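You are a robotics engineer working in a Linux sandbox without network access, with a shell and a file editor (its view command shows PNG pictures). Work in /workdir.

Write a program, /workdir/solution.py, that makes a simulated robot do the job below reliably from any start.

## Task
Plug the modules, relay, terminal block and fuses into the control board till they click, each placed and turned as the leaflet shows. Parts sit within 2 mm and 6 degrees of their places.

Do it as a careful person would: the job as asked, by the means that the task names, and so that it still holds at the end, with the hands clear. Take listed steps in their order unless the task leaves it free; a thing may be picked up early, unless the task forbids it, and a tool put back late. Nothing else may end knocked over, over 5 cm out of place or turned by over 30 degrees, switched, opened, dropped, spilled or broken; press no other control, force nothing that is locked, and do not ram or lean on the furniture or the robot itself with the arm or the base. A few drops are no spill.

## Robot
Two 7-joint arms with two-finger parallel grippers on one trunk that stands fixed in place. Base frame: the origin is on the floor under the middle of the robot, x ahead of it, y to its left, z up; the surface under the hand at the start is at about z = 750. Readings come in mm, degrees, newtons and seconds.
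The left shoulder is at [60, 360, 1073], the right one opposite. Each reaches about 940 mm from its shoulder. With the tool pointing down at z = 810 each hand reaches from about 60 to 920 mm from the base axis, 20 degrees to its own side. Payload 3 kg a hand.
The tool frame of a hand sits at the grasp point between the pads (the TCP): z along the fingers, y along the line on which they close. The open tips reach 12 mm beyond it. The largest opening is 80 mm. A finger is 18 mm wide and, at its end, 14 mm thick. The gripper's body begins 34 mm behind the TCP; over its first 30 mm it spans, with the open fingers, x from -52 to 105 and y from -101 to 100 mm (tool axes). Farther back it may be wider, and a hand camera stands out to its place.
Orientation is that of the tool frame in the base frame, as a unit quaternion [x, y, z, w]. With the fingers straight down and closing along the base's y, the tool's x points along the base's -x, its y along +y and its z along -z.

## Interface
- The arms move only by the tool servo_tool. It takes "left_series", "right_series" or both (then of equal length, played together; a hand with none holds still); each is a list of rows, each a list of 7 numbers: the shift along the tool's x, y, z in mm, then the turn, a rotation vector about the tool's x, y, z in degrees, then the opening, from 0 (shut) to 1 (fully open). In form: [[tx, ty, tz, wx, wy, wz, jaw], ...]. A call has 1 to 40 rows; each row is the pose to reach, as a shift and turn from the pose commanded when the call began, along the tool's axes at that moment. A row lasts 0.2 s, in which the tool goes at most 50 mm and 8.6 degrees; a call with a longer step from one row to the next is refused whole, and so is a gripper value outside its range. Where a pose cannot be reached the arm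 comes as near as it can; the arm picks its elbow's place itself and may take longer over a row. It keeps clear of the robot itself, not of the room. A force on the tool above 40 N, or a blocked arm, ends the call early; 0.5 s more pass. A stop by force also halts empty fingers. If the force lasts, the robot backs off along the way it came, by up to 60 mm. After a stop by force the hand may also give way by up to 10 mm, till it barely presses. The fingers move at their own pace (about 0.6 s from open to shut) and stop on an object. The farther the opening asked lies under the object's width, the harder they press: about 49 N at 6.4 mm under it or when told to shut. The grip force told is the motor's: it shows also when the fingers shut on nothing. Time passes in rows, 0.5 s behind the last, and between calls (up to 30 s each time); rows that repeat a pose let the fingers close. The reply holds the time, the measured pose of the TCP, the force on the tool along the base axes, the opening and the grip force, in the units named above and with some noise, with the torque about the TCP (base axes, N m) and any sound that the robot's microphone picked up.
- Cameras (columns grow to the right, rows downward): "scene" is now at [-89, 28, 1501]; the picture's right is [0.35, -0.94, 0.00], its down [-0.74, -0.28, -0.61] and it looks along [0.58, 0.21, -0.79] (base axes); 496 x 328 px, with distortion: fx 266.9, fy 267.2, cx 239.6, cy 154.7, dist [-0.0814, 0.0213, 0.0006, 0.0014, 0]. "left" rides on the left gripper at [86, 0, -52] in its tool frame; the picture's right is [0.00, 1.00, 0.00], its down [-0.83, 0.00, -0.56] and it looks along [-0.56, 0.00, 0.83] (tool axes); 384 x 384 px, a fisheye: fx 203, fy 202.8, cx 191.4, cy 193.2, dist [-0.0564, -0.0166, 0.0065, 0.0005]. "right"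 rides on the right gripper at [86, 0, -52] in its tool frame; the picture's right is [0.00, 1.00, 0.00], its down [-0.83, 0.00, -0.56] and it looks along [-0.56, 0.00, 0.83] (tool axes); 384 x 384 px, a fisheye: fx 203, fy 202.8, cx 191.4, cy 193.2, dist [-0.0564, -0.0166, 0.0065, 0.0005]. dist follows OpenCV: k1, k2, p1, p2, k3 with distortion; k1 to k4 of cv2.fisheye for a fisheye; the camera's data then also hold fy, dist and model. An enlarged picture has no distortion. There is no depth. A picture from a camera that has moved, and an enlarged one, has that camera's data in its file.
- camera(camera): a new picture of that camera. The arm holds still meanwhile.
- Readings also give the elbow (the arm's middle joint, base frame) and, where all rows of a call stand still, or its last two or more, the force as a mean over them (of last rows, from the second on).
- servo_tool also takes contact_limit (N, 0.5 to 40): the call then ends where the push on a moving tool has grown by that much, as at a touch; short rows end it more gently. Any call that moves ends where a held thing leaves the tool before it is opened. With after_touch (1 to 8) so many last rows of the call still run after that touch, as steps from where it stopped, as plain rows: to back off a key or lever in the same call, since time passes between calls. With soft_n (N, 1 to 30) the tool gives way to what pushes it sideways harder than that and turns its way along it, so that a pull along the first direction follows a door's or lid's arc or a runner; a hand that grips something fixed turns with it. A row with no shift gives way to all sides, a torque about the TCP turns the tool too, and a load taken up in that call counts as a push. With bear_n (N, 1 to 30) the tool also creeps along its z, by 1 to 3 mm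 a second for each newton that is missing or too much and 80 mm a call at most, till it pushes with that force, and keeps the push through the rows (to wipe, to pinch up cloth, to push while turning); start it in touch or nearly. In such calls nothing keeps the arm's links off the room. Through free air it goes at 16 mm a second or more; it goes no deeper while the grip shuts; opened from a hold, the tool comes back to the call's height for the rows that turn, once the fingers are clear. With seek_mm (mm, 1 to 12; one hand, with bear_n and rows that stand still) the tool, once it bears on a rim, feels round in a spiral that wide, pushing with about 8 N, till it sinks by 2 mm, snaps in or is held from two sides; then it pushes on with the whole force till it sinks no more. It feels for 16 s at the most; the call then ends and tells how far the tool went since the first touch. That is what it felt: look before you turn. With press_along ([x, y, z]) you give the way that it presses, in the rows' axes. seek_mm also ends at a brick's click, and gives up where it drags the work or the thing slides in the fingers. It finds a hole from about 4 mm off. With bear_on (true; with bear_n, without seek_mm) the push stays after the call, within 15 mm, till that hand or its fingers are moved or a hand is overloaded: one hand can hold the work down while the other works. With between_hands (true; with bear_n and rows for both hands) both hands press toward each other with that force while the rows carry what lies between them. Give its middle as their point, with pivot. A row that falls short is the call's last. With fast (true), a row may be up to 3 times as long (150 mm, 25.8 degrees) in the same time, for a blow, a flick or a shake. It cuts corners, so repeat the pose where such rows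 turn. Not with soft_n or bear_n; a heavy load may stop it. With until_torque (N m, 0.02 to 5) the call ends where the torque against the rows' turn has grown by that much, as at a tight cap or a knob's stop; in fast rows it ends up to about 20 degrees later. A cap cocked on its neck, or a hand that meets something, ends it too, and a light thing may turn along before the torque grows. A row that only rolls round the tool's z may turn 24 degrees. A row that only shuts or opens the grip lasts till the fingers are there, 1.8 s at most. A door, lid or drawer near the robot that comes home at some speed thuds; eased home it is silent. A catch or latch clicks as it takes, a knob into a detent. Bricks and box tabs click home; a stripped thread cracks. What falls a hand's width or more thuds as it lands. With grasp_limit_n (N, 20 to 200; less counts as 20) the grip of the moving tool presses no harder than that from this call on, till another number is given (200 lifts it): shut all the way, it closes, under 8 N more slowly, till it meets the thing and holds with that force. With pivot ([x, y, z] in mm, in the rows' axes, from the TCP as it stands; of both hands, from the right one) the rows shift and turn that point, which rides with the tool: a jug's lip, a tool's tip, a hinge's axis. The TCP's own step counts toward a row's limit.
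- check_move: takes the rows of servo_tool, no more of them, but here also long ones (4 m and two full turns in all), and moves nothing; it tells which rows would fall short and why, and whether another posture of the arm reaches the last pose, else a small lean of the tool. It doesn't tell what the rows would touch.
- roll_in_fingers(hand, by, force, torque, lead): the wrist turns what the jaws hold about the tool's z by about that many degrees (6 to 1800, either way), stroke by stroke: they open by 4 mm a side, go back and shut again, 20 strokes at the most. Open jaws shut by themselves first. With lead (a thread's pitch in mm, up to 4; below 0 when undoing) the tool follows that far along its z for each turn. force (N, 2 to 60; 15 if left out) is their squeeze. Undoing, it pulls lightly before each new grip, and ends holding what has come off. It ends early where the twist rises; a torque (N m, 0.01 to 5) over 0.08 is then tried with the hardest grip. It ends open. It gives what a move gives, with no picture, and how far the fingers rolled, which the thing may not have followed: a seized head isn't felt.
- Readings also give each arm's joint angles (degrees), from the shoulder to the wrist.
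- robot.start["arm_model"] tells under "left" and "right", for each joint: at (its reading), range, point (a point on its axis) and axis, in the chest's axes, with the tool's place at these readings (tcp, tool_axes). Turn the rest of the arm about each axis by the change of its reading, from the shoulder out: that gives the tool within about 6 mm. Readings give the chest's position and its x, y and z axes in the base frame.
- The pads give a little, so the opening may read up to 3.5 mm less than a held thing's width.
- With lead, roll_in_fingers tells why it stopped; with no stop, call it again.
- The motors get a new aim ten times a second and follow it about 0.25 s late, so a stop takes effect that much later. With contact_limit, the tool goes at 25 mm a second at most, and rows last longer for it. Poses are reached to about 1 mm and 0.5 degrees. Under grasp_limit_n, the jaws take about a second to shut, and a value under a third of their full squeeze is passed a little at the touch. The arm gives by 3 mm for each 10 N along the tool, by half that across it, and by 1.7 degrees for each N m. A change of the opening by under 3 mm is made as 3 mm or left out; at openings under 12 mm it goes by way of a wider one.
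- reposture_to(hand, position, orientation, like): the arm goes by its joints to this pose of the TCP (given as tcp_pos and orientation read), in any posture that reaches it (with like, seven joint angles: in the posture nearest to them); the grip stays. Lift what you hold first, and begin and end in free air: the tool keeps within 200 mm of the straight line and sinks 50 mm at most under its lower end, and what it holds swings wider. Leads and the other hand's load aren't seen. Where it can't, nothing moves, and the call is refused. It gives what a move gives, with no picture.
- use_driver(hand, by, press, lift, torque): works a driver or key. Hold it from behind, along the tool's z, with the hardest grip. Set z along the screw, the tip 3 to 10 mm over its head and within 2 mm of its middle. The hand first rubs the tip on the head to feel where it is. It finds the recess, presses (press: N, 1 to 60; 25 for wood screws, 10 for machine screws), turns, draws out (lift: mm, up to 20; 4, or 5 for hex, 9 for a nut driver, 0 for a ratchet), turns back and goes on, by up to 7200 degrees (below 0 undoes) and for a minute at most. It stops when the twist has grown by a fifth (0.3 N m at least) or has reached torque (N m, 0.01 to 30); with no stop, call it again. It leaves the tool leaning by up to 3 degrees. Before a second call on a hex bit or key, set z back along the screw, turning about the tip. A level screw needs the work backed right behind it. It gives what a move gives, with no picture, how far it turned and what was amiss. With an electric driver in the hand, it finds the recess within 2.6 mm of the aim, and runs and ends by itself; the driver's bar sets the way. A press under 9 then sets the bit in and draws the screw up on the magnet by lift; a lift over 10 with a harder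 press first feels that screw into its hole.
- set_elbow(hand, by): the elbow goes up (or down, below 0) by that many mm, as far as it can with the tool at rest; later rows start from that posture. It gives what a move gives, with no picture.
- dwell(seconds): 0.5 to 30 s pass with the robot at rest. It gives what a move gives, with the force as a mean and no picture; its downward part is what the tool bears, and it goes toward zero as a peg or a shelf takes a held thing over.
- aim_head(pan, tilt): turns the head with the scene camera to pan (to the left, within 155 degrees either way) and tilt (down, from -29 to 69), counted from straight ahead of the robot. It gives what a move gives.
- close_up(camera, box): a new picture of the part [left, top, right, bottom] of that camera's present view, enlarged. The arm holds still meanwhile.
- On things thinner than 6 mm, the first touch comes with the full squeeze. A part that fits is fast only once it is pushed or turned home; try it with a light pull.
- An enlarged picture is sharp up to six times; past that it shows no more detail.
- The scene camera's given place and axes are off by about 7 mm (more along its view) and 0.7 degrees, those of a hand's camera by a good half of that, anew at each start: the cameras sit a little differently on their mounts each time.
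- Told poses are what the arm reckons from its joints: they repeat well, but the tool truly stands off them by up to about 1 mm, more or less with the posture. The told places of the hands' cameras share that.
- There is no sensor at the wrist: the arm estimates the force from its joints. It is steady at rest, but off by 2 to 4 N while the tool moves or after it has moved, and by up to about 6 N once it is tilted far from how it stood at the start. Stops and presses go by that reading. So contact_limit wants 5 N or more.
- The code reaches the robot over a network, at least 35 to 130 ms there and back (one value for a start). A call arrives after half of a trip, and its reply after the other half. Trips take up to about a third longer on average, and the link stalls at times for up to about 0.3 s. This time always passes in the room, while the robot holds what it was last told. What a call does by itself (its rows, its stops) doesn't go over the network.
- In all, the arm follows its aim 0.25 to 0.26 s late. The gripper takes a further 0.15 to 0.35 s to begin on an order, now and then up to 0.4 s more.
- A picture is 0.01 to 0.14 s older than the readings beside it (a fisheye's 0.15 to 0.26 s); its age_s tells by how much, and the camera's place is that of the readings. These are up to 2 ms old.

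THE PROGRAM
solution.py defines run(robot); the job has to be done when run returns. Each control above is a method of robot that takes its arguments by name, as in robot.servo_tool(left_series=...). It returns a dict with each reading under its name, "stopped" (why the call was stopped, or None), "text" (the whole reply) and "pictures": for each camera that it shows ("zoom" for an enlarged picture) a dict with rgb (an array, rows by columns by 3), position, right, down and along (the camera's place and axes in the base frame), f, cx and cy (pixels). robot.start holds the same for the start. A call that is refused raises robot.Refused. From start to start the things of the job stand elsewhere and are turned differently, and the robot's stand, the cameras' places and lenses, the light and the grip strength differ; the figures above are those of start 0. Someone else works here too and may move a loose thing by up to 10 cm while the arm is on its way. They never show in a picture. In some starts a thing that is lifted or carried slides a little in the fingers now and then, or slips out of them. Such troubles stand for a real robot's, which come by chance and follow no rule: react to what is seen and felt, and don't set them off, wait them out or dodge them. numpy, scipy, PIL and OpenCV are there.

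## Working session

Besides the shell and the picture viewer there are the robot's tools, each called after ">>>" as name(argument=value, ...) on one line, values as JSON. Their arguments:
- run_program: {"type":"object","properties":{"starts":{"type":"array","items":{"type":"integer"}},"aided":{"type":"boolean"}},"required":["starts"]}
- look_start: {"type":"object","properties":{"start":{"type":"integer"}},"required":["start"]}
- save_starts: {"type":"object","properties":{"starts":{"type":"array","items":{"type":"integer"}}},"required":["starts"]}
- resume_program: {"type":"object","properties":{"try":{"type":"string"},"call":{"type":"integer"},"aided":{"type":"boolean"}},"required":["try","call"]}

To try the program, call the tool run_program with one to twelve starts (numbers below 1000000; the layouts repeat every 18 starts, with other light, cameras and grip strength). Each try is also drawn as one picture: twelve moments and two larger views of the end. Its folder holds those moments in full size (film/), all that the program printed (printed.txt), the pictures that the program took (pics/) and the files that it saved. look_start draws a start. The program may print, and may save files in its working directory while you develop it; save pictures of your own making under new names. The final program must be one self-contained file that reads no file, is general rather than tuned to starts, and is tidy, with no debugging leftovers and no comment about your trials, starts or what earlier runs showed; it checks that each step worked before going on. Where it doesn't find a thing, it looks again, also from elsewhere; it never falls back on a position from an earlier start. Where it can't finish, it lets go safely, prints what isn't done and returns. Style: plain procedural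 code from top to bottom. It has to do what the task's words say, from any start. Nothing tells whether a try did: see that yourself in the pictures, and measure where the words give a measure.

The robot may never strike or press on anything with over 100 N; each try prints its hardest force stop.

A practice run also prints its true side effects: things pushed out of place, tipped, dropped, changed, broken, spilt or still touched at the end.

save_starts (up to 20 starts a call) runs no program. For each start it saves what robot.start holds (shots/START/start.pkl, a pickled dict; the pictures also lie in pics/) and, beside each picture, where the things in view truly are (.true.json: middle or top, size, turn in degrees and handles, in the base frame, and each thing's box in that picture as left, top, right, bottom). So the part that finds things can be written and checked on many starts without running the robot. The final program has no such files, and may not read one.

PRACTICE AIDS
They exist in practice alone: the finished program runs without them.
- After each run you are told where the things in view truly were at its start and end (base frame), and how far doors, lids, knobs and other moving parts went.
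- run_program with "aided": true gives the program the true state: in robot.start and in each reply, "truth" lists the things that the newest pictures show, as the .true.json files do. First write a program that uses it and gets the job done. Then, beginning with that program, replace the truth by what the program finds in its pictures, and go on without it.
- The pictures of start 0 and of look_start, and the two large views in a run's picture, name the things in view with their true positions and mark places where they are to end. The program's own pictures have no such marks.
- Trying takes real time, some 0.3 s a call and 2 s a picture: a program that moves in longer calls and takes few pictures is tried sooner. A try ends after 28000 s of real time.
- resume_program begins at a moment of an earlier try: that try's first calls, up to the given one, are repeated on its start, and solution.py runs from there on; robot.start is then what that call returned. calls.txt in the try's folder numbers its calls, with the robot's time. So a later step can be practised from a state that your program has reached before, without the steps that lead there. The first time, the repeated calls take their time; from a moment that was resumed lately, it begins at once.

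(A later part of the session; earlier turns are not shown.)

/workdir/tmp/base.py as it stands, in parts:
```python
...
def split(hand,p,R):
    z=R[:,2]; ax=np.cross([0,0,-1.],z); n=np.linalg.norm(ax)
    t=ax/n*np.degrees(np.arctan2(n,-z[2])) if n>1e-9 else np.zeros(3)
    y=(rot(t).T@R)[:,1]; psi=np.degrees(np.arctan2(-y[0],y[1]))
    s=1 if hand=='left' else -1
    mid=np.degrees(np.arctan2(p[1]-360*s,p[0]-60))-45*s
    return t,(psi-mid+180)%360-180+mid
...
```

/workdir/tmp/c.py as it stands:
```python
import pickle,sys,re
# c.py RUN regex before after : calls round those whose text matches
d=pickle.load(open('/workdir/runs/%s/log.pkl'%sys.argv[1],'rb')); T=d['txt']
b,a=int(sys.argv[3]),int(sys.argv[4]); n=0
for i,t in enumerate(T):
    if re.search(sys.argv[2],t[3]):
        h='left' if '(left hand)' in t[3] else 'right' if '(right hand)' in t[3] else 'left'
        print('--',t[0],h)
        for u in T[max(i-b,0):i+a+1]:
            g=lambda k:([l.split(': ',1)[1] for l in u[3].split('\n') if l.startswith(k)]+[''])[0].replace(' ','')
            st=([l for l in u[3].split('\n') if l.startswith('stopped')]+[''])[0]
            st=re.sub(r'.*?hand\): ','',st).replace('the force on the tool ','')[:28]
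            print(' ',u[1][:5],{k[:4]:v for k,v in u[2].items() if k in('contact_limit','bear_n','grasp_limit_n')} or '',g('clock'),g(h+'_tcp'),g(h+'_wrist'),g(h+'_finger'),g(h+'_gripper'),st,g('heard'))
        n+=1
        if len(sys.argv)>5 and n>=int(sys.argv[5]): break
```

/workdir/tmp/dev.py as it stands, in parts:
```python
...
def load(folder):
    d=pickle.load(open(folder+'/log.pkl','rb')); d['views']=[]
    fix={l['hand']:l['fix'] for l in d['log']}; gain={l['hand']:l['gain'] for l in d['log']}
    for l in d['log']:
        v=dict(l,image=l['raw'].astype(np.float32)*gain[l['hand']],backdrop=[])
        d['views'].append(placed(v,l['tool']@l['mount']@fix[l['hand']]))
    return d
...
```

```bash
cd /workdir && cat > tmp/w.py <<'E'
import pickle,re,sys
# w.py RUN hand t0 t1 : calls between two clock readings
d=pickle.load(open('/workdir/runs/%s/log.pkl'%sys.argv[1],'rb')); T=d['txt']; h=sys.argv[2]
for i,u in enumerate(T):
    g=lambda k:([l.split(': ',1)[1] for l in u[3].split('\n') if l.startswith(k)]+[''])[0].replace(' ','')
    try: c=float(g('clock'))
    except: continue
    if float(sys.argv[3])<=c<=float(sys.argv[4]):
        st=([l for l in u[3].split('\n') if l.startswith('stopped')]+[''])[0]
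        st=re.sub(r'.*?hand\): ','',st).replace('the force on the tool ','')[:40]
        print(u[1][:5],''.join('%s%s'%(k[0],v) for k,v in u[2].items() if k in('contact_limit','bear_n','grasp_limit_n')),g('clock'),g(h+'_tcp'),g(h+'_wrist'),g(h+'_finger'),g(h+'_gripper'),st,g('heard'))
E
python3 tmp/w.py 032_start33 right 152 186; echo; python3 tmp/w.py 032_start33 right 222 262; python3 tmp/c.py 032_start29 '9[12](\.\d)? N' 6 3
```

```text
servo c12 154.9 [330.7,190.8,786.6] [-1.5,1.4,2.7] 58.0 0.0  
servo c7 156.5 [331.4,190.8,765.7] [-0.7,0.0,1.7] 58.0 0.1  
servo g20 158.4 [331.4,190.8,765.8] [-0.7,0.0,1.7] 46.1 19.5  
servo c30 159.8 [331.3,190.8,779.7] [1.1,2.1,1.5] 46.1 19.4  
servo  161.0 [331.2,190.8,816.5] [-1.4,1.4,0.1] 41.0 0.1 the held thing left the tool; the comman 
repos  162.4 [331.7,190.1,813.6] [-1.1,0.6,1.9] 5.8 0.1  
repos  163.6 [332.2,190.0,811.1] [-0.4,0.8,1.6] 0.0 8.9  
servo  164.5 [331.7,190.5,779.5] [-1.2,1.2,1.3] 0.0 8.1  
servo  166.1 [331.7,190.4,779.6] [-1.2,1.1,1.4] 11.9 0.1  
servo  167.2 [331.0,190.8,829.6] [-1.5,0.7,1.3] 11.9 0.1  
repos  168.5 [385.5,196.9,924.1] [-1.6,0.9,-0.1] 11.9 0.1  
repos  174.6 [399.7,-150.8,1112.8] [-0.9,0.1,2.1] 11.9 0.0  
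repos  176.5 [399.7,-150.7,1112.3] [-2.0,0.9,2.2] 11.9 0.2  
repos  178.2 [399.8,-150.9,1112.3] [-1.4,1.3,2.8] 11.9 0.1  
repos  181.0 [399.9,-150.4,1112.3] [-1.1,1.5,2.2] 11.9 0.1  

servo c7 222.5 [314.7,165.6,788.8] [-1.6,-1.1,1.6] 56.5 0.1  
servo c12 226.3 [314.2,166.3,781.9] [-1.3,0.5,3.5] 56.5 0.0  
servo c9 227.6 [313.3,166.2,767.2] [0.3,0.7,4.2] 56.5 0.1  
servo c7 229.4 [313.6,165.8,764.3] [-1.5,0.1,2.1] 56.5 0.1 changed by as much as was asked; the com 
servo c8 230.7 [313.5,165.9,764.2] [-1.9,1.3,0.7] 56.5 0.0 changed by as much as was asked; the com 
servo g20 232.6 [313.4,166.1,764.3] [-1.6,1.2,0.5] 46.4 16.6  
servo c30 233.9 [313.4,165.9,778.0] [-1.2,-0.3,-0.3] 46.4 17.3  
servo  235.1 [313.4,165.2,814.6] [-0.1,0.8,0.5] 46.4 17.0  
repos  237.8 [314.3,166.7,811.6] [-1.0,1.5,2.4] 37.1 0.0 the held thing left the tool; the comman 
servo c9 240.2 [314.6,167.0,773.0] [-2.1,-0.6,2.4] 0.7 0.1  thud
servo c7 242.1 [313.9,166.9,765.6] [-1.6,-1.5,6.6] 0.4 0.0  
servo  243.9 [314.0,166.9,766.0] [-0.4,-1.1,2.0] 12.6 0.0  
servo  245.1 [310.9,168.7,813.7] [0.0,0.1,2.1] 12.6 0.1  
repos  246.2 [369.9,185.2,904.6] [-1.4,-0.3,1.8] 12.6 0.1  
repos  248.5 [400.0,-150.6,1112.5] [-0.9,1.7,2.3] 12.6 0.2  
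repos  250.4 [399.8,-150.5,1112.6] [-0.4,1.6,0.7] 12.6 0.1  
repos  252.1 [400.0,-150.6,1112.5] [-0.7,1.2,-0.1] 12.6 0.0  
repos  254.8 [399.9,-150.3,1112.5] [-1.6,1.5,1.6] 12.6 0.0  
-- first left
  repos  56.8 [638.8,173.7,849.8] [-0.8,0.3,0.9] 80.0 0.0  
  servo  59.4 [638.8,173.0,850.0] [-0.7,0.3,1.2] 0.0 35.1  
  repos  65.3 [645.0,186.9,846.6] [0.7,-1.7,2.3] 0.0 34.0  
  servo  66.4 [645.1,186.9,846.4] [0.7,-1.8,2.1] 0.0 34.7  
  servo {'cont': 7} 69.9 [645.3,178.1,804.1] [0.0,-1.9,1.2] 0.0 34.8  
  servo {'cont': 9} 72.6 [644.3,173.1,782.7] [0.4,-1.2,2.4] 0.0 35.3  
  servo {'cont': 7} 73.9 [642.5,172.3,777.9] [1.2,-0.5,2.2] 1.9 0.1 passed its limit at 92 N (th 
  servo {'cont': 8} 75.0 [642.8,171.3,776.6] [-0.3,-1.2,2.4] 0.0 0.3 changed by as much as was as 
  servo {'bear': 5} 78.0 [603.4,147.6,770.8] [-0.1,-0.9,1.0] 0.0 0.1  
  servo  79.1 [603.4,161.2,830.0] [1.3,-0.2,2.1] 0.0 0.1  
-- first left
  servo  59.4 [638.8,173.0,850.0] [-0.7,0.3,1.2] 0.0 35.1  
  repos  65.3 [645.0,186.9,846.6] [0.7,-1.7,2.3] 0.0 34.0  
  servo  66.4 [645.1,186.9,846.4] [0.7,-1.8,2.1] 0.0 34.7  
  servo {'cont': 7} 69.9 [645.3,178.1,804.1] [0.0,-1.9,1.2] 0.0 34.8  
  servo {'cont': 9} 72.6 [644.3,173.1,782.7] [0.4,-1.2,2.4] 0.0 35.3  
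  servo {'cont': 7} 73.9 [642.5,172.3,777.9] [1.2,-0.5,2.2] 1.9 0.1 passed its limit at 92 N (th 
  servo {'cont': 8} 75.0 [642.8,171.3,776.6] [-0.3,-1.2,2.4] 0.0 0.3 changed by as much as was as 
  servo {'bear': 5} 78.0 [603.4,147.6,770.8] [-0.1,-0.9,1.0] 0.0 0.1  
  servo  79.1 [603.4,161.2,830.0] [1.3,-0.2,2.1] 0.0 0.1  
  repos  80.6 [552.9,350.1,933.0] [0.0,-1.7,2.0] 0.0 0.1  
-- first left
  repos  65.3 [645.0,186.9,846.6] [0.7,-1.7,2.3] 0.0 34.0  
  servo  66.4 [645.1,186.9,846.4] [0.7,-1.8,2.1] 0.0 34.7  
  servo {'cont': 7} 69.9 [645.3,178.1,804.1] [0.0,-1.9,1.2] 0.0 34.8  
  servo {'cont': 9} 72.6 [644.3,173.1,782.7] [0.4,-1.2,2.4] 0.0 35.3  
  servo {'cont': 7} 73.9 [642.5,172.3,777.9] [1.2,-0.5,2.2] 1.9 0.1 passed its limit at 92 N (th 
  servo {'cont': 8} 75.0 [642.8,171.3,776.6] [-0.3,-1.2,2.4] 0.0 0.3 changed by as much as was as 
  servo {'bear': 5} 78.0 [603.4,147.6,770.8] [-0.1,-0.9,1.0] 0.0 0.1  
  servo  79.1 [603.4,161.2,830.0] [1.3,-0.2,2.1] 0.0 0.1  
  repos  80.6 [552.9,350.1,933.0] [0.0,-1.7,2.0] 0.0 0.1  
  repos  82.2 [552.6,159.5,932.6] [1.1,0.0,1.7] 0.0 0.0  
-- first left
  servo  66.4 [645.1,186.9,846.4] [0.7,-1.8,2.1] 0.0 34.7  
  servo {'cont': 7} 69.9 [645.3,178.1,804.1] [0.0,-1.9,1.2] 0.0 34.8  
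  servo {'cont': 9} 72.6 [644.3,173.1,782.7] [0.4,-1.2,2.4] 0.0 35.3  
  servo {'cont': 7} 73.9 [642.5,172.3,777.9] [1.2,-0.5,2.2] 1.9 0.1 passed its limit at 92 N (th 
  servo {'cont': 8} 75.0 [642.8,171.3,776.6] [-0.3,-1.2,2.4] 0.0 0.3 changed by as much as was as 
  servo {'bear': 5} 78.0 [603.4,147.6,770.8] [-0.1,-0.9,1.0] 0.0 0.1  
  servo  79.1 [603.4,161.2,830.0] [1.3,-0.2,2.1] 0.0 0.1  
  repos  80.6 [552.9,350.1,933.0] [0.0,-1.7,2.0] 0.0 0.1  
  repos  82.2 [552.6,159.5,932.6] [1.1,0.0,1.7] 0.0 0.0  
  repos  85.0 [553.1,349.8,932.9] [1.5,-0.6,2.0] 0.0 0.1  
-- first left
  servo {'cont': 7} 69.9 [645.3,178.1,804.1] [0.0,-1.9,1.2] 0.0 34.8  
  servo {'cont': 9} 72.6 [644.3,173.1,782.7] [0.4,-1.2,2.4] 0.0 35.3  
  servo {'cont': 7} 73.9 [642.5,172.3,777.9] [1.2,-0.5,2.2] 1.9 0.1 passed its limit at 92 N (th 
  servo {'cont': 8} 75.0 [642.8,171.3,776.6] [-0.3,-1.2,2.4] 0.0 0.3 changed by as much as was as 
  servo {'bear': 5} 78.0 [603.4,147.6,770.8] [-0.1,-0.9,1.0] 0.0 0.1  
  servo  79.1 [603.4,161.2,830.0] [1.3,-0.2,2.1] 0.0 0.1  
  repos  80.6 [552.9,350.1,933.0] [0.0,-1.7,2.0] 0.0 0.1  
  repos  82.2 [552.6,159.5,932.6] [1.1,0.0,1.7] 0.0 0.0  
  repos  85.0 [553.1,349.8,932.9] [1.5,-0.6,2.0] 0.0 0.1  
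  repos  118.0 [399.2,399.7,1233.0] [0.0,-0.2,0.6] 0.0 0.1  
-- first left
  servo {'cont': 9} 72.6 [644.3,173.1,782.7] [0.4,-1.2,2.4] 0.0 35.3  
  servo {'cont': 7} 73.9 [642.5,172.3,777.9] [1.2,-0.5,2.2] 1.9 0.1 passed its limit at 92 N (th 
  servo {'cont': 8} 75.0 [642.8,171.3,776.6] [-0.3,-1.2,2.4] 0.0 0.3 changed by as much as was as 
  servo {'bear': 5} 78.0 [603.4,147.6,770.8] [-0.1,-0.9,1.0] 0.0 0.1  
  servo  79.1 [603.4,161.2,830.0] [1.3,-0.2,2.1] 0.0 0.1  
  repos  80.6 [552.9,350.1,933.0] [0.0,-1.7,2.0] 0.0 0.1  
  repos  82.2 [552.6,159.5,932.6] [1.1,0.0,1.7] 0.0 0.0  
  repos  85.0 [553.1,349.8,932.9] [1.5,-0.6,2.0] 0.0 0.1  
  repos  118.0 [399.2,399.7,1233.0] [0.0,-0.2,0.6] 0.0 0.1  
  repos  121.5 [399.7,399.5,1232.8] [0.3,0.1,0.7] 0.0 0.0  
-- first left
  servo {'cont': 7} 73.9 [642.5,172.3,777.9] [1.2,-0.5,2.2] 1.9 0.1 passed its limit at 92 N (th 
  servo {'cont': 8} 75.0 [642.8,171.3,776.6] [-0.3,-1.2,2.4] 0.0 0.3 changed by as much as was as 
  servo {'bear': 5} 78.0 [603.4,147.6,770.8] [-0.1,-0.9,1.0] 0.0 0.1  
  servo  79.1 [603.4,161.2,830.0] [1.3,-0.2,2.1] 0.0 0.1  
  repos  80.6 [552.9,350.1,933.0] [0.0,-1.7,2.0] 0.0 0.1  
  repos  82.2 [552.6,159.5,932.6] [1.1,0.0,1.7] 0.0 0.0  
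  repos  85.0 [553.1,349.8,932.9] [1.5,-0.6,2.0] 0.0 0.1  
  repos  118.0 [399.2,399.7,1233.0] [0.0,-0.2,0.6] 0.0 0.1  
  repos  121.5 [399.7,399.5,1232.8] [0.3,0.1,0.7] 0.0 0.0  
  servo  123.5 [399.9,399.4,1232.9] [0.4,0.2,0.6] 0.0 0.0  
-- first left
  servo {'cont': 8} 75.0 [642.8,171.3,776.6] [-0.3,-1.2,2.4] 0.0 0.3 changed by as much as was as 
  servo {'bear': 5} 78.0 [603.4,147.6,770.8] [-0.1,-0.9,1.0] 0.0 0.1  
  servo  79.1 [603.4,161.2,830.0] [1.3,-0.2,2.1] 0.0 0.1  
  repos  80.6 [552.9,350.1,933.0] [0.0,-1.7,2.0] 0.0 0.1  
  repos  82.2 [552.6,159.5,932.6] [1.1,0.0,1.7] 0.0 0.0  
  repos  85.0 [553.1,349.8,932.9] [1.5,-0.6,2.0] 0.0 0.1  
  repos  118.0 [399.2,399.7,1233.0] [0.0,-0.2,0.6] 0.0 0.1  
  repos  121.5 [399.7,399.5,1232.8] [0.3,0.1,0.7] 0.0 0.0  
  servo  123.5 [399.9,399.4,1232.9] [0.4,0.2,0.6] 0.0 0.0  
  servo {'cont': 7} 127.3 [399.8,399.5,1232.9] [0.3,0.5,0.4] 0.0 0.1  
-- first left
  servo {'bear': 5} 78.0 [603.4,147.6,770.8] [-0.1,-0.9,1.0] 0.0 0.1  
  servo  79.1 [603.4,161.2,830.0] [1.3,-0.2,2.1] 0.0 0.1  
  repos  80.6 [552.9,350.1,933.0] [0.0,-1.7,2.0] 0.0 0.1  
  repos  82.2 [552.6,159.5,932.6] [1.1,0.0,1.7] 0.0 0.0  
  repos  85.0 [553.1,349.8,932.9] [1.5,-0.6,2.0] 0.0 0.1  
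  repos  118.0 [399.2,399.7,1233.0] [0.0,-0.2,0.6] 0.0 0.1  
  repos  121.5 [399.7,399.5,1232.8] [0.3,0.1,0.7] 0.0 0.0  
  servo  123.5 [399.9,399.4,1232.9] [0.4,0.2,0.6] 0.0 0.0  
  servo {'cont': 7} 127.3 [399.8,399.5,1232.9] [0.3,0.5,0.4] 0.0 0.1  
  servo {'cont': 9} 130.2 [399.9,399.4,1232.9] [0.4,0.3,0.5] 0.0 0.1  
-- first left
  servo  79.1 [603.4,161.2,830.0] [1.3,-0.2,2.1] 0.0 0.1  
  repos  80.6 [552.9,350.1,933.0] [0.0,-1.7,2.0] 0.0 0.1  
  repos  82.2 [552.6,159.5,932.6] [1.1,0.0,1.7] 0.0 0.0  
  repos  85.0 [553.1,349.8,932.9] [1.5,-0.6,2.0] 0.0 0.1  
  repos  118.0 [399.2,399.7,1233.0] [0.0,-0.2,0.6] 0.0 0.1  
  repos  121.5 [399.7,399.5,1232.8] [0.3,0.1,0.7] 0.0 0.0  
  servo  123.5 [399.9,399.4,1232.9] [0.4,0.2,0.6] 0.0 0.0  
  servo {'cont': 7} 127.3 [399.8,399.5,1232.9] [0.3,0.5,0.4] 0.0 0.1  
  servo {'cont': 9} 130.2 [399.9,399.4,1232.9] [0.4,0.3,0.5] 0.0 0.1  
  servo {'cont': 7} 132.1 [399.9,399.4,1232.9] [0.2,0.4,0.5] 0.0 0.1 changed by as much as was as 
-- first left
  repos  80.6 [552.9,350.1,933.0] [0.0,-1.7,2.0] 0.0 0.1  
  repos  82.2 [552.6,159.5,932.6] [1.1,0.0,1.7] 0.0 0.0  
  repos  85.0 [553.1,349.8,932.9] [1.5,-0.6,2.0] 0.0 0.1  
  repos  118.0 [399.2,399.7,1233.0] [0.0,-0.2,0.6] 0.0 0.1  
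  repos  121.5 [399.7,399.5,1232.8] [0.3,0.1,0.7] 0.0 0.0  
  servo  123.5 [399.9,399.4,1232.9] [0.4,0.2,0.6] 0.0 0.0  
  servo {'cont': 7} 127.3 [399.8,399.5,1232.9] [0.3,0.5,0.4] 0.0 0.1  
  servo {'cont': 9} 130.2 [399.9,399.4,1232.9] [0.4,0.3,0.5] 0.0 0.1  
  servo {'cont': 7} 132.1 [399.9,399.4,1232.9] [0.2,0.4,0.5] 0.0 0.1 changed by as much as was as 
  servo {'cont': 8} 133.5 [399.7,399.3,1233.0] [0.2,0.5,0.5] 0.0 0.0  
-- first left
  repos  82.2 [552.6,159.5,932.6] [1.1,0.0,1.7] 0.0 0.0  
  repos  85.0 [553.1,349.8,932.9] [1.5,-0.6,2.0] 0.0 0.1  
  repos  118.0 [399.2,399.7,1233.0] [0.0,-0.2,0.6] 0.0 0.1  
  repos  121.5 [399.7,399.5,1232.8] [0.3,0.1,0.7] 0.0 0.0  
  servo  123.5 [399.9,399.4,1232.9] [0.4,0.2,0.6] 0.0 0.0  
  servo {'cont': 7} 127.3 [399.8,399.5,1232.9] [0.3,0.5,0.4] 0.0 0.1  
  servo {'cont': 9} 130.2 [399.9,399.4,1232.9] [0.4,0.3,0.5] 0.0 0.1  
  servo {'cont': 7} 132.1 [399.9,399.4,1232.9] [0.2,0.4,0.5] 0.0 0.1 changed by as much as was as 
  servo {'cont': 8} 133.5 [399.7,399.3,1233.0] [0.2,0.5,0.5] 0.0 0.0  
  servo {'bear': 5} 136.5 [399.8,399.3,1232.9] [0.7,0.2,0.6] 0.0 0.0  
-- first right
  repos  85.0 [400.3,-300.2,1112.7] [-0.4,0.3,0.5] 80.0 0.0  
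  repos  118.0 [400.1,-300.4,1112.7] [2.0,1.0,0.2] 80.0 0.0  
  repos  121.5 [632.9,171.0,826.2] [1.9,-0.9,0.5] 80.0 0.0  
  servo  123.5 [633.0,170.8,826.7] [1.8,-0.5,0.9] 0.0 35.0  
  servo {'cont': 7} 127.3 [660.9,162.9,790.9] [0.9,1.5,0.5] 0.0 34.2  
  servo {'cont': 9} 130.2 [674.7,158.5,774.5] [1.5,2.5,0.5] 0.0 34.8  
  servo {'cont': 7} 132.1 [679.0,158.8,771.1] [1.8,0.6,1.9] 0.0 34.5 changed by as much as was as 
  servo {'cont': 8} 133.5 [679.0,158.9,771.0] [-0.1,-1.1,6.4] 0.0 34.3  
  servo {'bear': 5} 136.5 [640.5,154.2,767.1] [22.3,2.4,22.9] 0.0 34.7  
  servo  137.6 [590.9,164.0,795.8] [3.1,0.9,0.5] 0.0 34.5  
-- first left
  repos  118.0 [399.2,399.7,1233.0] [0.0,-0.2,0.6] 0.0 0.1  
  repos  121.5 [399.7,399.5,1232.8] [0.3,0.1,0.7] 0.0 0.0  
  servo  123.5 [399.9,399.4,1232.9] [0.4,0.2,0.6] 0.0 0.0  
  servo {'cont': 7} 127.3 [399.8,399.5,1232.9] [0.3,0.5,0.4] 0.0 0.1  
  servo {'cont': 9} 130.2 [399.9,399.4,1232.9] [0.4,0.3,0.5] 0.0 0.1  
  servo {'cont': 7} 132.1 [399.9,399.4,1232.9] [0.2,0.4,0.5] 0.0 0.1 changed by as much as was as 
  servo {'cont': 8} 133.5 [399.7,399.3,1233.0] [0.2,0.5,0.5] 0.0 0.0  
  servo {'bear': 5} 136.5 [399.8,399.3,1232.9] [0.7,0.2,0.6] 0.0 0.0  
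  servo  137.6 [399.7,399.5,1232.9] [0.6,0.6,1.3] 0.0 0.2  
  repos  141.0 [399.9,399.3,1232.8] [-0.8,0.1,1.6] 0.0 0.1  
-- first left
  repos  121.5 [399.7,399.5,1232.8] [0.3,0.1,0.7] 0.0 0.0  
  servo  123.5 [399.9,399.4,1232.9] [0.4,0.2,0.6] 0.0 0.0  
  servo {'cont': 7} 127.3 [399.8,399.5,1232.9] [0.3,0.5,0.4] 0.0 0.1  
  servo {'cont': 9} 130.2 [399.9,399.4,1232.9] [0.4,0.3,0.5] 0.0 0.1  
  servo {'cont': 7} 132.1 [399.9,399.4,1232.9] [0.2,0.4,0.5] 0.0 0.1 changed by as much as was as 
  servo {'cont': 8} 133.5 [399.7,399.3,1233.0] [0.2,0.5,0.5] 0.0 0.0  
  servo {'bear': 5} 136.5 [399.8,399.3,1232.9] [0.7,0.2,0.6] 0.0 0.0  
  servo  137.6 [399.7,399.5,1232.9] [0.6,0.6,1.3] 0.0 0.2  
  repos  141.0 [399.9,399.3,1232.8] [-0.8,0.1,1.6] 0.0 0.1  
  repos  142.9 [553.2,349.7,932.9] [1.1,-1.1,1.0] 0.0 0.1  
-- first left
  servo  123.5 [399.9,399.4,1232.9] [0.4,0.2,0.6] 0.0 0.0  
  servo {'cont': 7} 127.3 [399.8,399.5,1232.9] [0.3,0.5,0.4] 0.0 0.1  
  servo {'cont': 9} 130.2 [399.9,399.4,1232.9] [0.4,0.3,0.5] 0.0 0.1  
  servo {'cont': 7} 132.1 [399.9,399.4,1232.9] [0.2,0.4,0.5] 0.0 0.1 changed by as much as was as 
  servo {'cont': 8} 133.5 [399.7,399.3,1233.0] [0.2,0.5,0.5] 0.0 0.0  
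  servo {'bear': 5} 136.5 [399.8,399.3,1232.9] [0.7,0.2,0.6] 0.0 0.0  
  servo  137.6 [399.7,399.5,1232.9] [0.6,0.6,1.3] 0.0 0.2  
  repos  141.0 [399.9,399.3,1232.8] [-0.8,0.1,1.6] 0.0 0.1  
  repos  142.9 [553.2,349.7,932.9] [1.1,-1.1,1.0] 0.0 0.1  
  repos  145.2 [551.9,160.6,933.1] [-0.4,-0.5,0.5] 0.0 0.1  
-- first left
  servo {'cont': 7} 127.3 [399.8,399.5,1232.9] [0.3,0.5,0.4] 0.0 0.1  
  servo {'cont': 9} 130.2 [399.9,399.4,1232.9] [0.4,0.3,0.5] 0.0 0.1  
  servo {'cont': 7} 132.1 [399.9,399.4,1232.9] [0.2,0.4,0.5] 0.0 0.1 changed by as much as was as 
  servo {'cont': 8} 133.5 [399.7,399.3,1233.0] [0.2,0.5,0.5] 0.0 0.0  
  servo {'bear': 5} 136.5 [399.8,399.3,1232.9] [0.7,0.2,0.6] 0.0 0.0  
  servo  137.6 [399.7,399.5,1232.9] [0.6,0.6,1.3] 0.0 0.2  
  repos  141.0 [399.9,399.3,1232.8] [-0.8,0.1,1.6] 0.0 0.1  
  repos  142.9 [553.2,349.7,932.9] [1.1,-1.1,1.0] 0.0 0.1  
  repos  145.2 [551.9,160.6,933.1] [-0.4,-0.5,0.5] 0.0 0.1  
  repos  148.6 [554.1,348.5,933.0] [1.1,-1.9,3.3] 0.0 0.0  
-- first left
  servo {'cont': 9} 130.2 [399.9,399.4,1232.9] [0.4,0.3,0.5] 0.0 0.1  
  servo {'cont': 7} 132.1 [399.9,399.4,1232.9] [0.2,0.4,0.5] 0.0 0.1 changed by as much as was as 
  servo {'cont': 8} 133.5 [399.7,399.3,1233.0] [0.2,0.5,0.5] 0.0 0.0  
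  servo {'bear': 5} 136.5 [399.8,399.3,1232.9] [0.7,0.2,0.6] 0.0 0.0  
  servo  137.6 [399.7,399.5,1232.9] [0.6,0.6,1.3] 0.0 0.2  
  repos  141.0 [399.9,399.3,1232.8] [-0.8,0.1,1.6] 0.0 0.1  
  repos  142.9 [553.2,349.7,932.9] [1.1,-1.1,1.0] 0.0 0.1  
  repos  145.2 [551.9,160.6,933.1] [-0.4,-0.5,0.5] 0.0 0.1  
  repos  148.6 [554.1,348.5,933.0] [1.1,-1.9,3.3] 0.0 0.0  
  repos  183.2 [478.3,303.0,842.0] [1.1,-0.9,2.1] 0.0 0.1  
-- first left
  servo {'cont': 7} 132.1 [399.9,399.4,1232.9] [0.2,0.4,0.5] 0.0 0.1 changed by as much as was as 
  servo {'cont': 8} 133.5 [399.7,399.3,1233.0] [0.2,0.5,0.5] 0.0 0.0  
  servo {'bear': 5} 136.5 [399.8,399.3,1232.9] [0.7,0.2,0.6] 0.0 0.0  
  servo  137.6 [399.7,399.5,1232.9] [0.6,0.6,1.3] 0.0 0.2  
< truncated lines 238-6115 >
...epos  1213.7 [488.8,203.3,842.4] [1.3,-3.0,4.3] 4.3 19.1  
  repos  1214.7 [507.7,217.9,842.9] [1.4,-2.1,2.5] 4.3 19.3  
  repos  1215.9 [525.9,232.2,842.7] [1.6,-1.2,2.2] 4.3 19.2  
-- 8 blue fuse left
  servo {'cont': 12} 1202.2 [489.3,217.0,856.5] [0.0,-2.0,3.2] 14.9 0.0  
  servo {'cont': 7} 1203.8 [488.7,203.3,842.5] [1.0,-0.4,4.0] 14.9 0.0  
  servo {'gras': 20} 1206.2 [488.6,203.3,842.5] [1.0,-0.4,4.0] 4.3 18.8  
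  servo  1207.6 [488.6,203.3,842.5] [0.9,-0.5,3.9] 4.3 19.3  
  servo  1208.8 [488.7,203.2,842.5] [0.5,-0.8,3.8] 4.3 19.2  
  repos  1210.0 [488.8,203.2,842.4] [0.5,-1.9,3.5] 4.3 19.1  
  repos  1213.7 [488.8,203.3,842.4] [1.3,-3.0,4.3] 4.3 19.1  
  repos  1214.7 [507.7,217.9,842.9] [1.4,-2.1,2.5] 4.3 19.3  
  repos  1215.9 [525.9,232.2,842.7] [1.6,-1.2,2.2] 4.3 19.2  
  repos  1217.2 [543.6,246.2,842.9] [0.6,-1.5,2.0] 4.3 19.2  
-- 8 blue fuse left
  servo {'cont': 7} 1203.8 [488.7,203.3,842.5] [1.0,-0.4,4.0] 14.9 0.0  
  servo {'gras': 20} 1206.2 [488.6,203.3,842.5] [1.0,-0.4,4.0] 4.3 18.8  
  servo  1207.6 [488.6,203.3,842.5] [0.9,-0.5,3.9] 4.3 19.3  
  servo  1208.8 [488.7,203.2,842.5] [0.5,-0.8,3.8] 4.3 19.2  
  repos  1210.0 [488.8,203.2,842.4] [0.5,-1.9,3.5] 4.3 19.1  
  repos  1213.7 [488.8,203.3,842.4] [1.3,-3.0,4.3] 4.3 19.1  
  repos  1214.7 [507.7,217.9,842.9] [1.4,-2.1,2.5] 4.3 19.3  
  repos  1215.9 [525.9,232.2,842.7] [1.6,-1.2,2.2] 4.3 19.2  
  repos  1217.2 [543.6,246.2,842.9] [0.6,-1.5,2.0] 4.3 19.2  
  repos  1218.5 [561.9,260.8,843.2] [1.7,-1.4,1.5] 4.3 18.5  
-- 8 blue fuse left
  servo {'gras': 20} 1206.2 [488.6,203.3,842.5] [1.0,-0.4,4.0] 4.3 18.8  
  servo  1207.6 [488.6,203.3,842.5] [0.9,-0.5,3.9] 4.3 19.3  
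  servo  1208.8 [488.7,203.2,842.5] [0.5,-0.8,3.8] 4.3 19.2  
  repos  1210.0 [488.8,203.2,842.4] [0.5,-1.9,3.5] 4.3 19.1  
  repos  1213.7 [488.8,203.3,842.4] [1.3,-3.0,4.3] 4.3 19.1  
  repos  1214.7 [507.7,217.9,842.9] [1.4,-2.1,2.5] 4.3 19.3  
  repos  1215.9 [525.9,232.2,842.7] [1.6,-1.2,2.2] 4.3 19.2  
  repos  1217.2 [543.6,246.2,842.9] [0.6,-1.5,2.0] 4.3 19.2  
  repos  1218.5 [561.9,260.8,843.2] [1.7,-1.4,1.5] 4.3 18.5  
  servo  1219.5 [561.5,260.7,816.8] [0.6,-0.5,2.8] 4.3 19.1  
-- 8 blue fuse left
  servo  1207.6 [488.6,203.3,842.5] [0.9,-0.5,3.9] 4.3 19.3  
  servo  1208.8 [488.7,203.2,842.5] [0.5,-0.8,3.8] 4.3 19.2  
  repos  1210.0 [488.8,203.2,842.4] [0.5,-1.9,3.5] 4.3 19.1  
  repos  1213.7 [488.8,203.3,842.4] [1.3,-3.0,4.3] 4.3 19.1  
  repos  1214.7 [507.7,217.9,842.9] [1.4,-2.1,2.5] 4.3 19.3  
  repos  1215.9 [525.9,232.2,842.7] [1.6,-1.2,2.2] 4.3 19.2  
  repos  1217.2 [543.6,246.2,842.9] [0.6,-1.5,2.0] 4.3 19.2  
  repos  1218.5 [561.9,260.8,843.2] [1.7,-1.4,1.5] 4.3 18.5  
  servo  1219.5 [561.5,260.7,816.8] [0.6,-0.5,2.8] 4.3 19.1  
  servo {'gras': 200} 1220.6 [561.5,260.7,816.7] [0.7,-0.5,2.9] 4.0 44.8  
-- 8 blue fuse left
  servo  1208.8 [488.7,203.2,842.5] [0.5,-0.8,3.8] 4.3 19.2  
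  repos  1210.0 [488.8,203.2,842.4] [0.5,-1.9,3.5] 4.3 19.1  
  repos  1213.7 [488.8,203.3,842.4] [1.3,-3.0,4.3] 4.3 19.1  
  repos  1214.7 [507.7,217.9,842.9] [1.4,-2.1,2.5] 4.3 19.3  
  repos  1215.9 [525.9,232.2,842.7] [1.6,-1.2,2.2] 4.3 19.2  
  repos  1217.2 [543.6,246.2,842.9] [0.6,-1.5,2.0] 4.3 19.2  
  repos  1218.5 [561.9,260.8,843.2] [1.7,-1.4,1.5] 4.3 18.5  
  servo  1219.5 [561.5,260.7,816.8] [0.6,-0.5,2.8] 4.3 19.1  
  servo {'gras': 200} 1220.6 [561.5,260.7,816.7] [0.7,-0.5,2.9] 4.0 44.8  
  servo  1221.8 [562.1,259.6,810.1] [0.6,-0.2,2.1] 4.0 44.8  
-- 8 blue fuse left
  repos  1210.0 [488.8,203.2,842.4] [0.5,-1.9,3.5] 4.3 19.1  
  repos  1213.7 [488.8,203.3,842.4] [1.3,-3.0,4.3] 4.3 19.1  
  repos  1214.7 [507.7,217.9,842.9] [1.4,-2.1,2.5] 4.3 19.3  
  repos  1215.9 [525.9,232.2,842.7] [1.6,-1.2,2.2] 4.3 19.2  
  repos  1217.2 [543.6,246.2,842.9] [0.6,-1.5,2.0] 4.3 19.2  
  repos  1218.5 [561.9,260.8,843.2] [1.7,-1.4,1.5] 4.3 18.5  
  servo  1219.5 [561.5,260.7,816.8] [0.6,-0.5,2.8] 4.3 19.1  
  servo {'gras': 200} 1220.6 [561.5,260.7,816.7] [0.7,-0.5,2.9] 4.0 44.8  
  servo  1221.8 [562.1,259.6,810.1] [0.6,-0.2,2.1] 4.0 44.8  
  servo  1222.8 [562.2,258.6,807.6] [0.7,-0.1,2.4] 4.0 45.0  
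-- 8 blue fuse left
  repos  1213.7 [488.8,203.3,842.4] [1.3,-3.0,4.3] 4.3 19.1  
  repos  1214.7 [507.7,217.9,842.9] [1.4,-2.1,2.5] 4.3 19.3  
  repos  1215.9 [525.9,232.2,842.7] [1.6,-1.2,2.2] 4.3 19.2  
  repos  1217.2 [543.6,246.2,842.9] [0.6,-1.5,2.0] 4.3 19.2  
  repos  1218.5 [561.9,260.8,843.2] [1.7,-1.4,1.5] 4.3 18.5  
  servo  1219.5 [561.5,260.7,816.8] [0.6,-0.5,2.8] 4.3 19.1  
  servo {'gras': 200} 1220.6 [561.5,260.7,816.7] [0.7,-0.5,2.9] 4.0 44.8  
  servo  1221.8 [562.1,259.6,810.1] [0.6,-0.2,2.1] 4.0 44.8  
  servo  1222.8 [562.2,258.6,807.6] [0.7,-0.1,2.4] 4.0 45.0  
  servo {'cont': 7} 1224.5 [562.1,259.5,804.6] [0.6,-1.1,2.0] 4.0 45.3 changed by as much as was as 
-- 8 blue fuse left
  repos  1214.7 [507.7,217.9,842.9] [1.4,-2.1,2.5] 4.3 19.3  
  repos  1215.9 [525.9,232.2,842.7] [1.6,-1.2,2.2] 4.3 19.2  
  repos  1217.2 [543.6,246.2,842.9] [0.6,-1.5,2.0] 4.3 19.2  
  repos  1218.5 [561.9,260.8,843.2] [1.7,-1.4,1.5] 4.3 18.5  
  servo  1219.5 [561.5,260.7,816.8] [0.6,-0.5,2.8] 4.3 19.1  
  servo {'gras': 200} 1220.6 [561.5,260.7,816.7] [0.7,-0.5,2.9] 4.0 44.8  
  servo  1221.8 [562.1,259.6,810.1] [0.6,-0.2,2.1] 4.0 44.8  
  servo  1222.8 [562.2,258.6,807.6] [0.7,-0.1,2.4] 4.0 45.0  
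  servo {'cont': 7} 1224.5 [562.1,259.5,804.6] [0.6,-1.1,2.0] 4.0 45.3 changed by as much as was as 
  servo {'cont': 8} 1225.8 [562.1,259.5,804.6] [0.7,-0.6,1.9] 4.0 45.0 changed by as much as was as 
-- 8 blue fuse left
  repos  1215.9 [525.9,232.2,842.7] [1.6,-1.2,2.2] 4.3 19.2  
  repos  1217.2 [543.6,246.2,842.9] [0.6,-1.5,2.0] 4.3 19.2  
  repos  1218.5 [561.9,260.8,843.2] [1.7,-1.4,1.5] 4.3 18.5  
  servo  1219.5 [561.5,260.7,816.8] [0.6,-0.5,2.8] 4.3 19.1  
  servo {'gras': 200} 1220.6 [561.5,260.7,816.7] [0.7,-0.5,2.9] 4.0 44.8  
  servo  1221.8 [562.1,259.6,810.1] [0.6,-0.2,2.1] 4.0 44.8  
  servo  1222.8 [562.2,258.6,807.6] [0.7,-0.1,2.4] 4.0 45.0  
  servo {'cont': 7} 1224.5 [562.1,259.5,804.6] [0.6,-1.1,2.0] 4.0 45.3 changed by as much as was as 
  servo {'cont': 8} 1225.8 [562.1,259.5,804.6] [0.7,-0.6,1.9] 4.0 45.0 changed by as much as was as 
  servo  1226.9 [562.2,259.5,804.6] [-1.9,0.0,9.2] 4.0 44.8  
-- 8 blue fuse left
  repos  1217.2 [543.6,246.2,842.9] [0.6,-1.5,2.0] 4.3 19.2  
  repos  1218.5 [561.9,260.8,843.2] [1.7,-1.4,1.5] 4.3 18.5  
  servo  1219.5 [561.5,260.7,816.8] [0.6,-0.5,2.8] 4.3 19.1  
  servo {'gras': 200} 1220.6 [561.5,260.7,816.7] [0.7,-0.5,2.9] 4.0 44.8  
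  servo  1221.8 [562.1,259.6,810.1] [0.6,-0.2,2.1] 4.0 44.8  
  servo  1222.8 [562.2,258.6,807.6] [0.7,-0.1,2.4] 4.0 45.0  
  servo {'cont': 7} 1224.5 [562.1,259.5,804.6] [0.6,-1.1,2.0] 4.0 45.3 changed by as much as was as 
  servo {'cont': 8} 1225.8 [562.1,259.5,804.6] [0.7,-0.6,1.9] 4.0 45.0 changed by as much as was as 
  servo  1226.9 [562.2,259.5,804.6] [-1.9,0.0,9.2] 4.0 44.8  
  servo  1228.1 [562.0,259.6,804.5] [-0.1,-1.1,12.3] 4.0 44.8  
-- 8 blue fuse left
  repos  1218.5 [561.9,260.8,843.2] [1.7,-1.4,1.5] 4.3 18.5  
  servo  1219.5 [561.5,260.7,816.8] [0.6,-0.5,2.8] 4.3 19.1  
  servo {'gras': 200} 1220.6 [561.5,260.7,816.7] [0.7,-0.5,2.9] 4.0 44.8  
  servo  1221.8 [562.1,259.6,810.1] [0.6,-0.2,2.1] 4.0 44.8  
  servo  1222.8 [562.2,258.6,807.6] [0.7,-0.1,2.4] 4.0 45.0  
  servo {'cont': 7} 1224.5 [562.1,259.5,804.6] [0.6,-1.1,2.0] 4.0 45.3 changed by as much as was as 
  servo {'cont': 8} 1225.8 [562.1,259.5,804.6] [0.7,-0.6,1.9] 4.0 45.0 changed by as much as was as 
  servo  1226.9 [562.2,259.5,804.6] [-1.9,0.0,9.2] 4.0 44.8  
  servo  1228.1 [562.0,259.6,804.5] [-0.1,-1.1,12.3] 4.0 44.8  
  servo  1229.3 [562.0,259.9,804.2] [-0.1,0.5,18.6] 4.0 44.9  
-- 8 blue fuse left
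  servo  1219.5 [561.5,260.7,816.8] [0.6,-0.5,2.8] 4.3 19.1  
  servo {'gras': 200} 1220.6 [561.5,260.7,816.7] [0.7,-0.5,2.9] 4.0 44.8  
  servo  1221.8 [562.1,259.6,810.1] [0.6,-0.2,2.1] 4.0 44.8  
  servo  1222.8 [562.2,258.6,807.6] [0.7,-0.1,2.4] 4.0 45.0  
  servo {'cont': 7} 1224.5 [562.1,259.5,804.6] [0.6,-1.1,2.0] 4.0 45.3 changed by as much as was as 
  servo {'cont': 8} 1225.8 [562.1,259.5,804.6] [0.7,-0.6,1.9] 4.0 45.0 changed by as much as was as 
  servo  1226.9 [562.2,259.5,804.6] [-1.9,0.0,9.2] 4.0 44.8  
  servo  1228.1 [562.0,259.6,804.5] [-0.1,-1.1,12.3] 4.0 44.8  
  servo  1229.3 [562.0,259.9,804.2] [-0.1,0.5,18.6] 4.0 44.9  
  servo  1230.4 [561.5,260.4,801.3] [1.9,1.3,16.1] 4.0 44.7  
-- 8 blue fuse left
  servo {'gras': 200} 1220.6 [561.5,260.7,816.7] [0.7,-0.5,2.9] 4.0 44.8  
  servo  1221.8 [562.1,259.6,810.1] [0.6,-0.2,2.1] 4.0 44.8  
  servo  1222.8 [562.2,258.6,807.6] [0.7,-0.1,2.4] 4.0 45.0  
  servo {'cont': 7} 1224.5 [562.1,259.5,804.6] [0.6,-1.1,2.0] 4.0 45.3 changed by as much as was as 
  servo {'cont': 8} 1225.8 [562.1,259.5,804.6] [0.7,-0.6,1.9] 4.0 45.0 changed by as much as was as 
  servo  1226.9 [562.2,259.5,804.6] [-1.9,0.0,9.2] 4.0 44.8  
  servo  1228.1 [562.0,259.6,804.5] [-0.1,-1.1,12.3] 4.0 44.8  
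  servo  1229.3 [562.0,259.9,804.2] [-0.1,0.5,18.6] 4.0 44.9  
  servo  1230.4 [561.5,260.4,801.3] [1.9,1.3,16.1] 4.0 44.7  
  servo  1231.6 [561.2,260.3,798.2] [2.4,3.1,16.3] 4.0 44.8  snap
-- 8 blue fuse left
  servo  1221.8 [562.1,259.6,810.1] [0.6,-0.2,2.1] 4.0 44.8  
  servo  1222.8 [562.2,258.6,807.6] [0.7,-0.1,2.4] 4.0 45.0  
  servo {'cont': 7} 1224.5 [562.1,259.5,804.6] [0.6,-1.1,2.0] 4.0 45.3 changed by as much as was as 
  servo {'cont': 8} 1225.8 [562.1,259.5,804.6] [0.7,-0.6,1.9] 4.0 45.0 changed by as much as was as 
  servo  1226.9 [562.2,259.5,804.6] [-1.9,0.0,9.2] 4.0 44.8  
  servo  1228.1 [562.0,259.6,804.5] [-0.1,-1.1,12.3] 4.0 44.8  
  servo  1229.3 [562.0,259.9,804.2] [-0.1,0.5,18.6] 4.0 44.9  
  servo  1230.4 [561.5,260.4,801.3] [1.9,1.3,16.1] 4.0 44.7  
  servo  1231.6 [561.2,260.3,798.2] [2.4,3.1,16.3] 4.0 44.8  snap
  servo  1232.7 [561.2,260.2,798.1] [-0.5,4.3,24.1] 4.0 45.2  
-- 8 blue fuse left
  servo  1222.8 [562.2,258.6,807.6] [0.7,-0.1,2.4] 4.0 45.0  
  servo {'cont': 7} 1224.5 [562.1,259.5,804.6] [0.6,-1.1,2.0] 4.0 45.3 changed by as much as was as 
  servo {'cont': 8} 1225.8 [562.1,259.5,804.6] [0.7,-0.6,1.9] 4.0 45.0 changed by as much as was as 
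  servo  1226.9 [562.2,259.5,804.6] [-1.9,0.0,9.2] 4.0 44.8  
  servo  1228.1 [562.0,259.6,804.5] [-0.1,-1.1,12.3] 4.0 44.8  
  servo  1229.3 [562.0,259.9,804.2] [-0.1,0.5,18.6] 4.0 44.9  
  servo  1230.4 [561.5,260.4,801.3] [1.9,1.3,16.1] 4.0 44.7  
  servo  1231.6 [561.2,260.3,798.2] [2.4,3.1,16.3] 4.0 44.8  snap
  servo  1232.7 [561.2,260.2,798.1] [-0.5,4.3,24.1] 4.0 45.2  
  servo  1233.9 [561.4,260.2,798.1] [0.5,-0.4,5.2] 4.0 45.7  
-- 8 blue fuse left
  servo {'cont': 7} 1224.5 [562.1,259.5,804.6] [0.6,-1.1,2.0] 4.0 45.3 changed by as much as was as 
  servo {'cont': 8} 1225.8 [562.1,259.5,804.6] [0.7,-0.6,1.9] 4.0 45.0 changed by as much as was as 
  servo  1226.9 [562.2,259.5,804.6] [-1.9,0.0,9.2] 4.0 44.8  
  servo  1228.1 [562.0,259.6,804.5] [-0.1,-1.1,12.3] 4.0 44.8  
  servo  1229.3 [562.0,259.9,804.2] [-0.1,0.5,18.6] 4.0 44.9  
  servo  1230.4 [561.5,260.4,801.3] [1.9,1.3,16.1] 4.0 44.7  
  servo  1231.6 [561.2,260.3,798.2] [2.4,3.1,16.3] 4.0 44.8  snap
  servo  1232.7 [561.2,260.2,798.1] [-0.5,4.3,24.1] 4.0 45.2  
  servo  1233.9 [561.4,260.2,798.1] [0.5,-0.4,5.2] 4.0 45.7  
  servo  1235.5 [561.4,260.2,798.1] [0.6,-0.5,2.0] 11.8 0.0  
-- 8 blue fuse left
  servo {'cont': 8} 1225.8 [562.1,259.5,804.6] [0.7,-0.6,1.9] 4.0 45.0 changed by as much as was as 
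  servo  1226.9 [562.2,259.5,804.6] [-1.9,0.0,9.2] 4.0 44.8  
  servo  1228.1 [562.0,259.6,804.5] [-0.1,-1.1,12.3] 4.0 44.8  
  servo  1229.3 [562.0,259.9,804.2] [-0.1,0.5,18.6] 4.0 44.9  
  servo  1230.4 [561.5,260.4,801.3] [1.9,1.3,16.1] 4.0 44.7  
  servo  1231.6 [561.2,260.3,798.2] [2.4,3.1,16.3] 4.0 44.8  snap
  servo  1232.7 [561.2,260.2,798.1] [-0.5,4.3,24.1] 4.0 45.2  
  servo  1233.9 [561.4,260.2,798.1] [0.5,-0.4,5.2] 4.0 45.7  
  servo  1235.5 [561.4,260.2,798.1] [0.6,-0.5,2.0] 11.8 0.0  
  servo  1236.6 [561.1,260.5,832.4] [2.2,-1.2,1.5] 11.8 0.1  
-- 8 blue fuse left
  servo  1226.9 [562.2,259.5,804.6] [-1.9,0.0,9.2] 4.0 44.8  
  servo  1228.1 [562.0,259.6,804.5] [-0.1,-1.1,12.3] 4.0 44.8  
  servo  1229.3 [562.0,259.9,804.2] [-0.1,0.5,18.6] 4.0 44.9  
  servo  1230.4 [561.5,260.4,801.3] [1.9,1.3,16.1] 4.0 44.7  
  servo  1231.6 [561.2,260.3,798.2] [2.4,3.1,16.3] 4.0 44.8  snap
  servo  1232.7 [561.2,260.2,798.1] [-0.5,4.3,24.1] 4.0 45.2  
  servo  1233.9 [561.4,260.2,798.1] [0.5,-0.4,5.2] 4.0 45.7  
  servo  1235.5 [561.4,260.2,798.1] [0.6,-0.5,2.0] 11.8 0.0  
  servo  1236.6 [561.1,260.5,832.4] [2.2,-1.2,1.5] 11.8 0.1  
  servo  1238.4 [560.9,259.9,857.7] [2.1,-0.7,1.1] 11.8 0.0  
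-- 8 blue fuse left
  servo  1228.1 [562.0,259.6,804.5] [-0.1,-1.1,12.3] 4.0 44.8  
  servo  1229.3 [562.0,259.9,804.2] [-0.1,0.5,18.6] 4.0 44.9  
  servo  1230.4 [561.5,260.4,801.3] [1.9,1.3,16.1] 4.0 44.7  
  servo  1231.6 [561.2,260.3,798.2] [2.4,3.1,16.3] 4.0 44.8  snap
  servo  1232.7 [561.2,260.2,798.1] [-0.5,4.3,24.1] 4.0 45.2  
  servo  1233.9 [561.4,260.2,798.1] [0.5,-0.4,5.2] 4.0 45.7  
  servo  1235.5 [561.4,260.2,798.1] [0.6,-0.5,2.0] 11.8 0.0  
  servo  1236.6 [561.1,260.5,832.4] [2.2,-1.2,1.5] 11.8 0.1  
  servo  1238.4 [560.9,259.9,857.7] [2.1,-0.7,1.1] 11.8 0.0  
  repos  1240.8 [399.6,399.1,1233.0] [1.9,-1.6,1.6] 11.8 0.1  
-- 8 blue fuse left
  servo  1229.3 [562.0,259.9,804.2] [-0.1,0.5,18.6] 4.0 44.9  
  servo  1230.4 [561.5,260.4,801.3] [1.9,1.3,16.1] 4.0 44.7  
  servo  1231.6 [561.2,260.3,798.2] [2.4,3.1,16.3] 4.0 44.8  snap
  servo  1232.7 [561.2,260.2,798.1] [-0.5,4.3,24.1] 4.0 45.2  
  servo  1233.9 [561.4,260.2,798.1] [0.5,-0.4,5.2] 4.0 45.7  
  servo  1235.5 [561.4,260.2,798.1] [0.6,-0.5,2.0] 11.8 0.0  
  servo  1236.6 [561.1,260.5,832.4] [2.2,-1.2,1.5] 11.8 0.1  
  servo  1238.4 [560.9,259.9,857.7] [2.1,-0.7,1.1] 11.8 0.0  
  repos  1240.8 [399.6,399.1,1233.0] [1.9,-1.6,1.6] 11.8 0.1  
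-- 8 blue fuse left
  servo  1230.4 [561.5,260.4,801.3] [1.9,1.3,16.1] 4.0 44.7  
  servo  1231.6 [561.2,260.3,798.2] [2.4,3.1,16.3] 4.0 44.8  snap
  servo  1232.7 [561.2,260.2,798.1] [-0.5,4.3,24.1] 4.0 45.2  
  servo  1233.9 [561.4,260.2,798.1] [0.5,-0.4,5.2] 4.0 45.7  
  servo  1235.5 [561.4,260.2,798.1] [0.6,-0.5,2.0] 11.8 0.0  
  servo  1236.6 [561.1,260.5,832.4] [2.2,-1.2,1.5] 11.8 0.1  
  servo  1238.4 [560.9,259.9,857.7] [2.1,-0.7,1.1] 11.8 0.0  
  repos  1240.8 [399.6,399.1,1233.0] [1.9,-1.6,1.6] 11.8 0.1  
-- 8 blue fuse left
  servo  1231.6 [561.2,260.3,798.2] [2.4,3.1,16.3] 4.0 44.8  snap
  servo  1232.7 [561.2,260.2,798.1] [-0.5,4.3,24.1] 4.0 45.2  
  servo  1233.9 [561.4,260.2,798.1] [0.5,-0.4,5.2] 4.0 45.7  
  servo  1235.5 [561.4,260.2,798.1] [0.6,-0.5,2.0] 11.8 0.0  
  servo  1236.6 [561.1,260.5,832.4] [2.2,-1.2,1.5] 11.8 0.1  
  servo  1238.4 [560.9,259.9,857.7] [2.1,-0.7,1.1] 11.8 0.0  
  repos  1240.8 [399.6,399.1,1233.0] [1.9,-1.6,1.6] 11.8 0.1  
```

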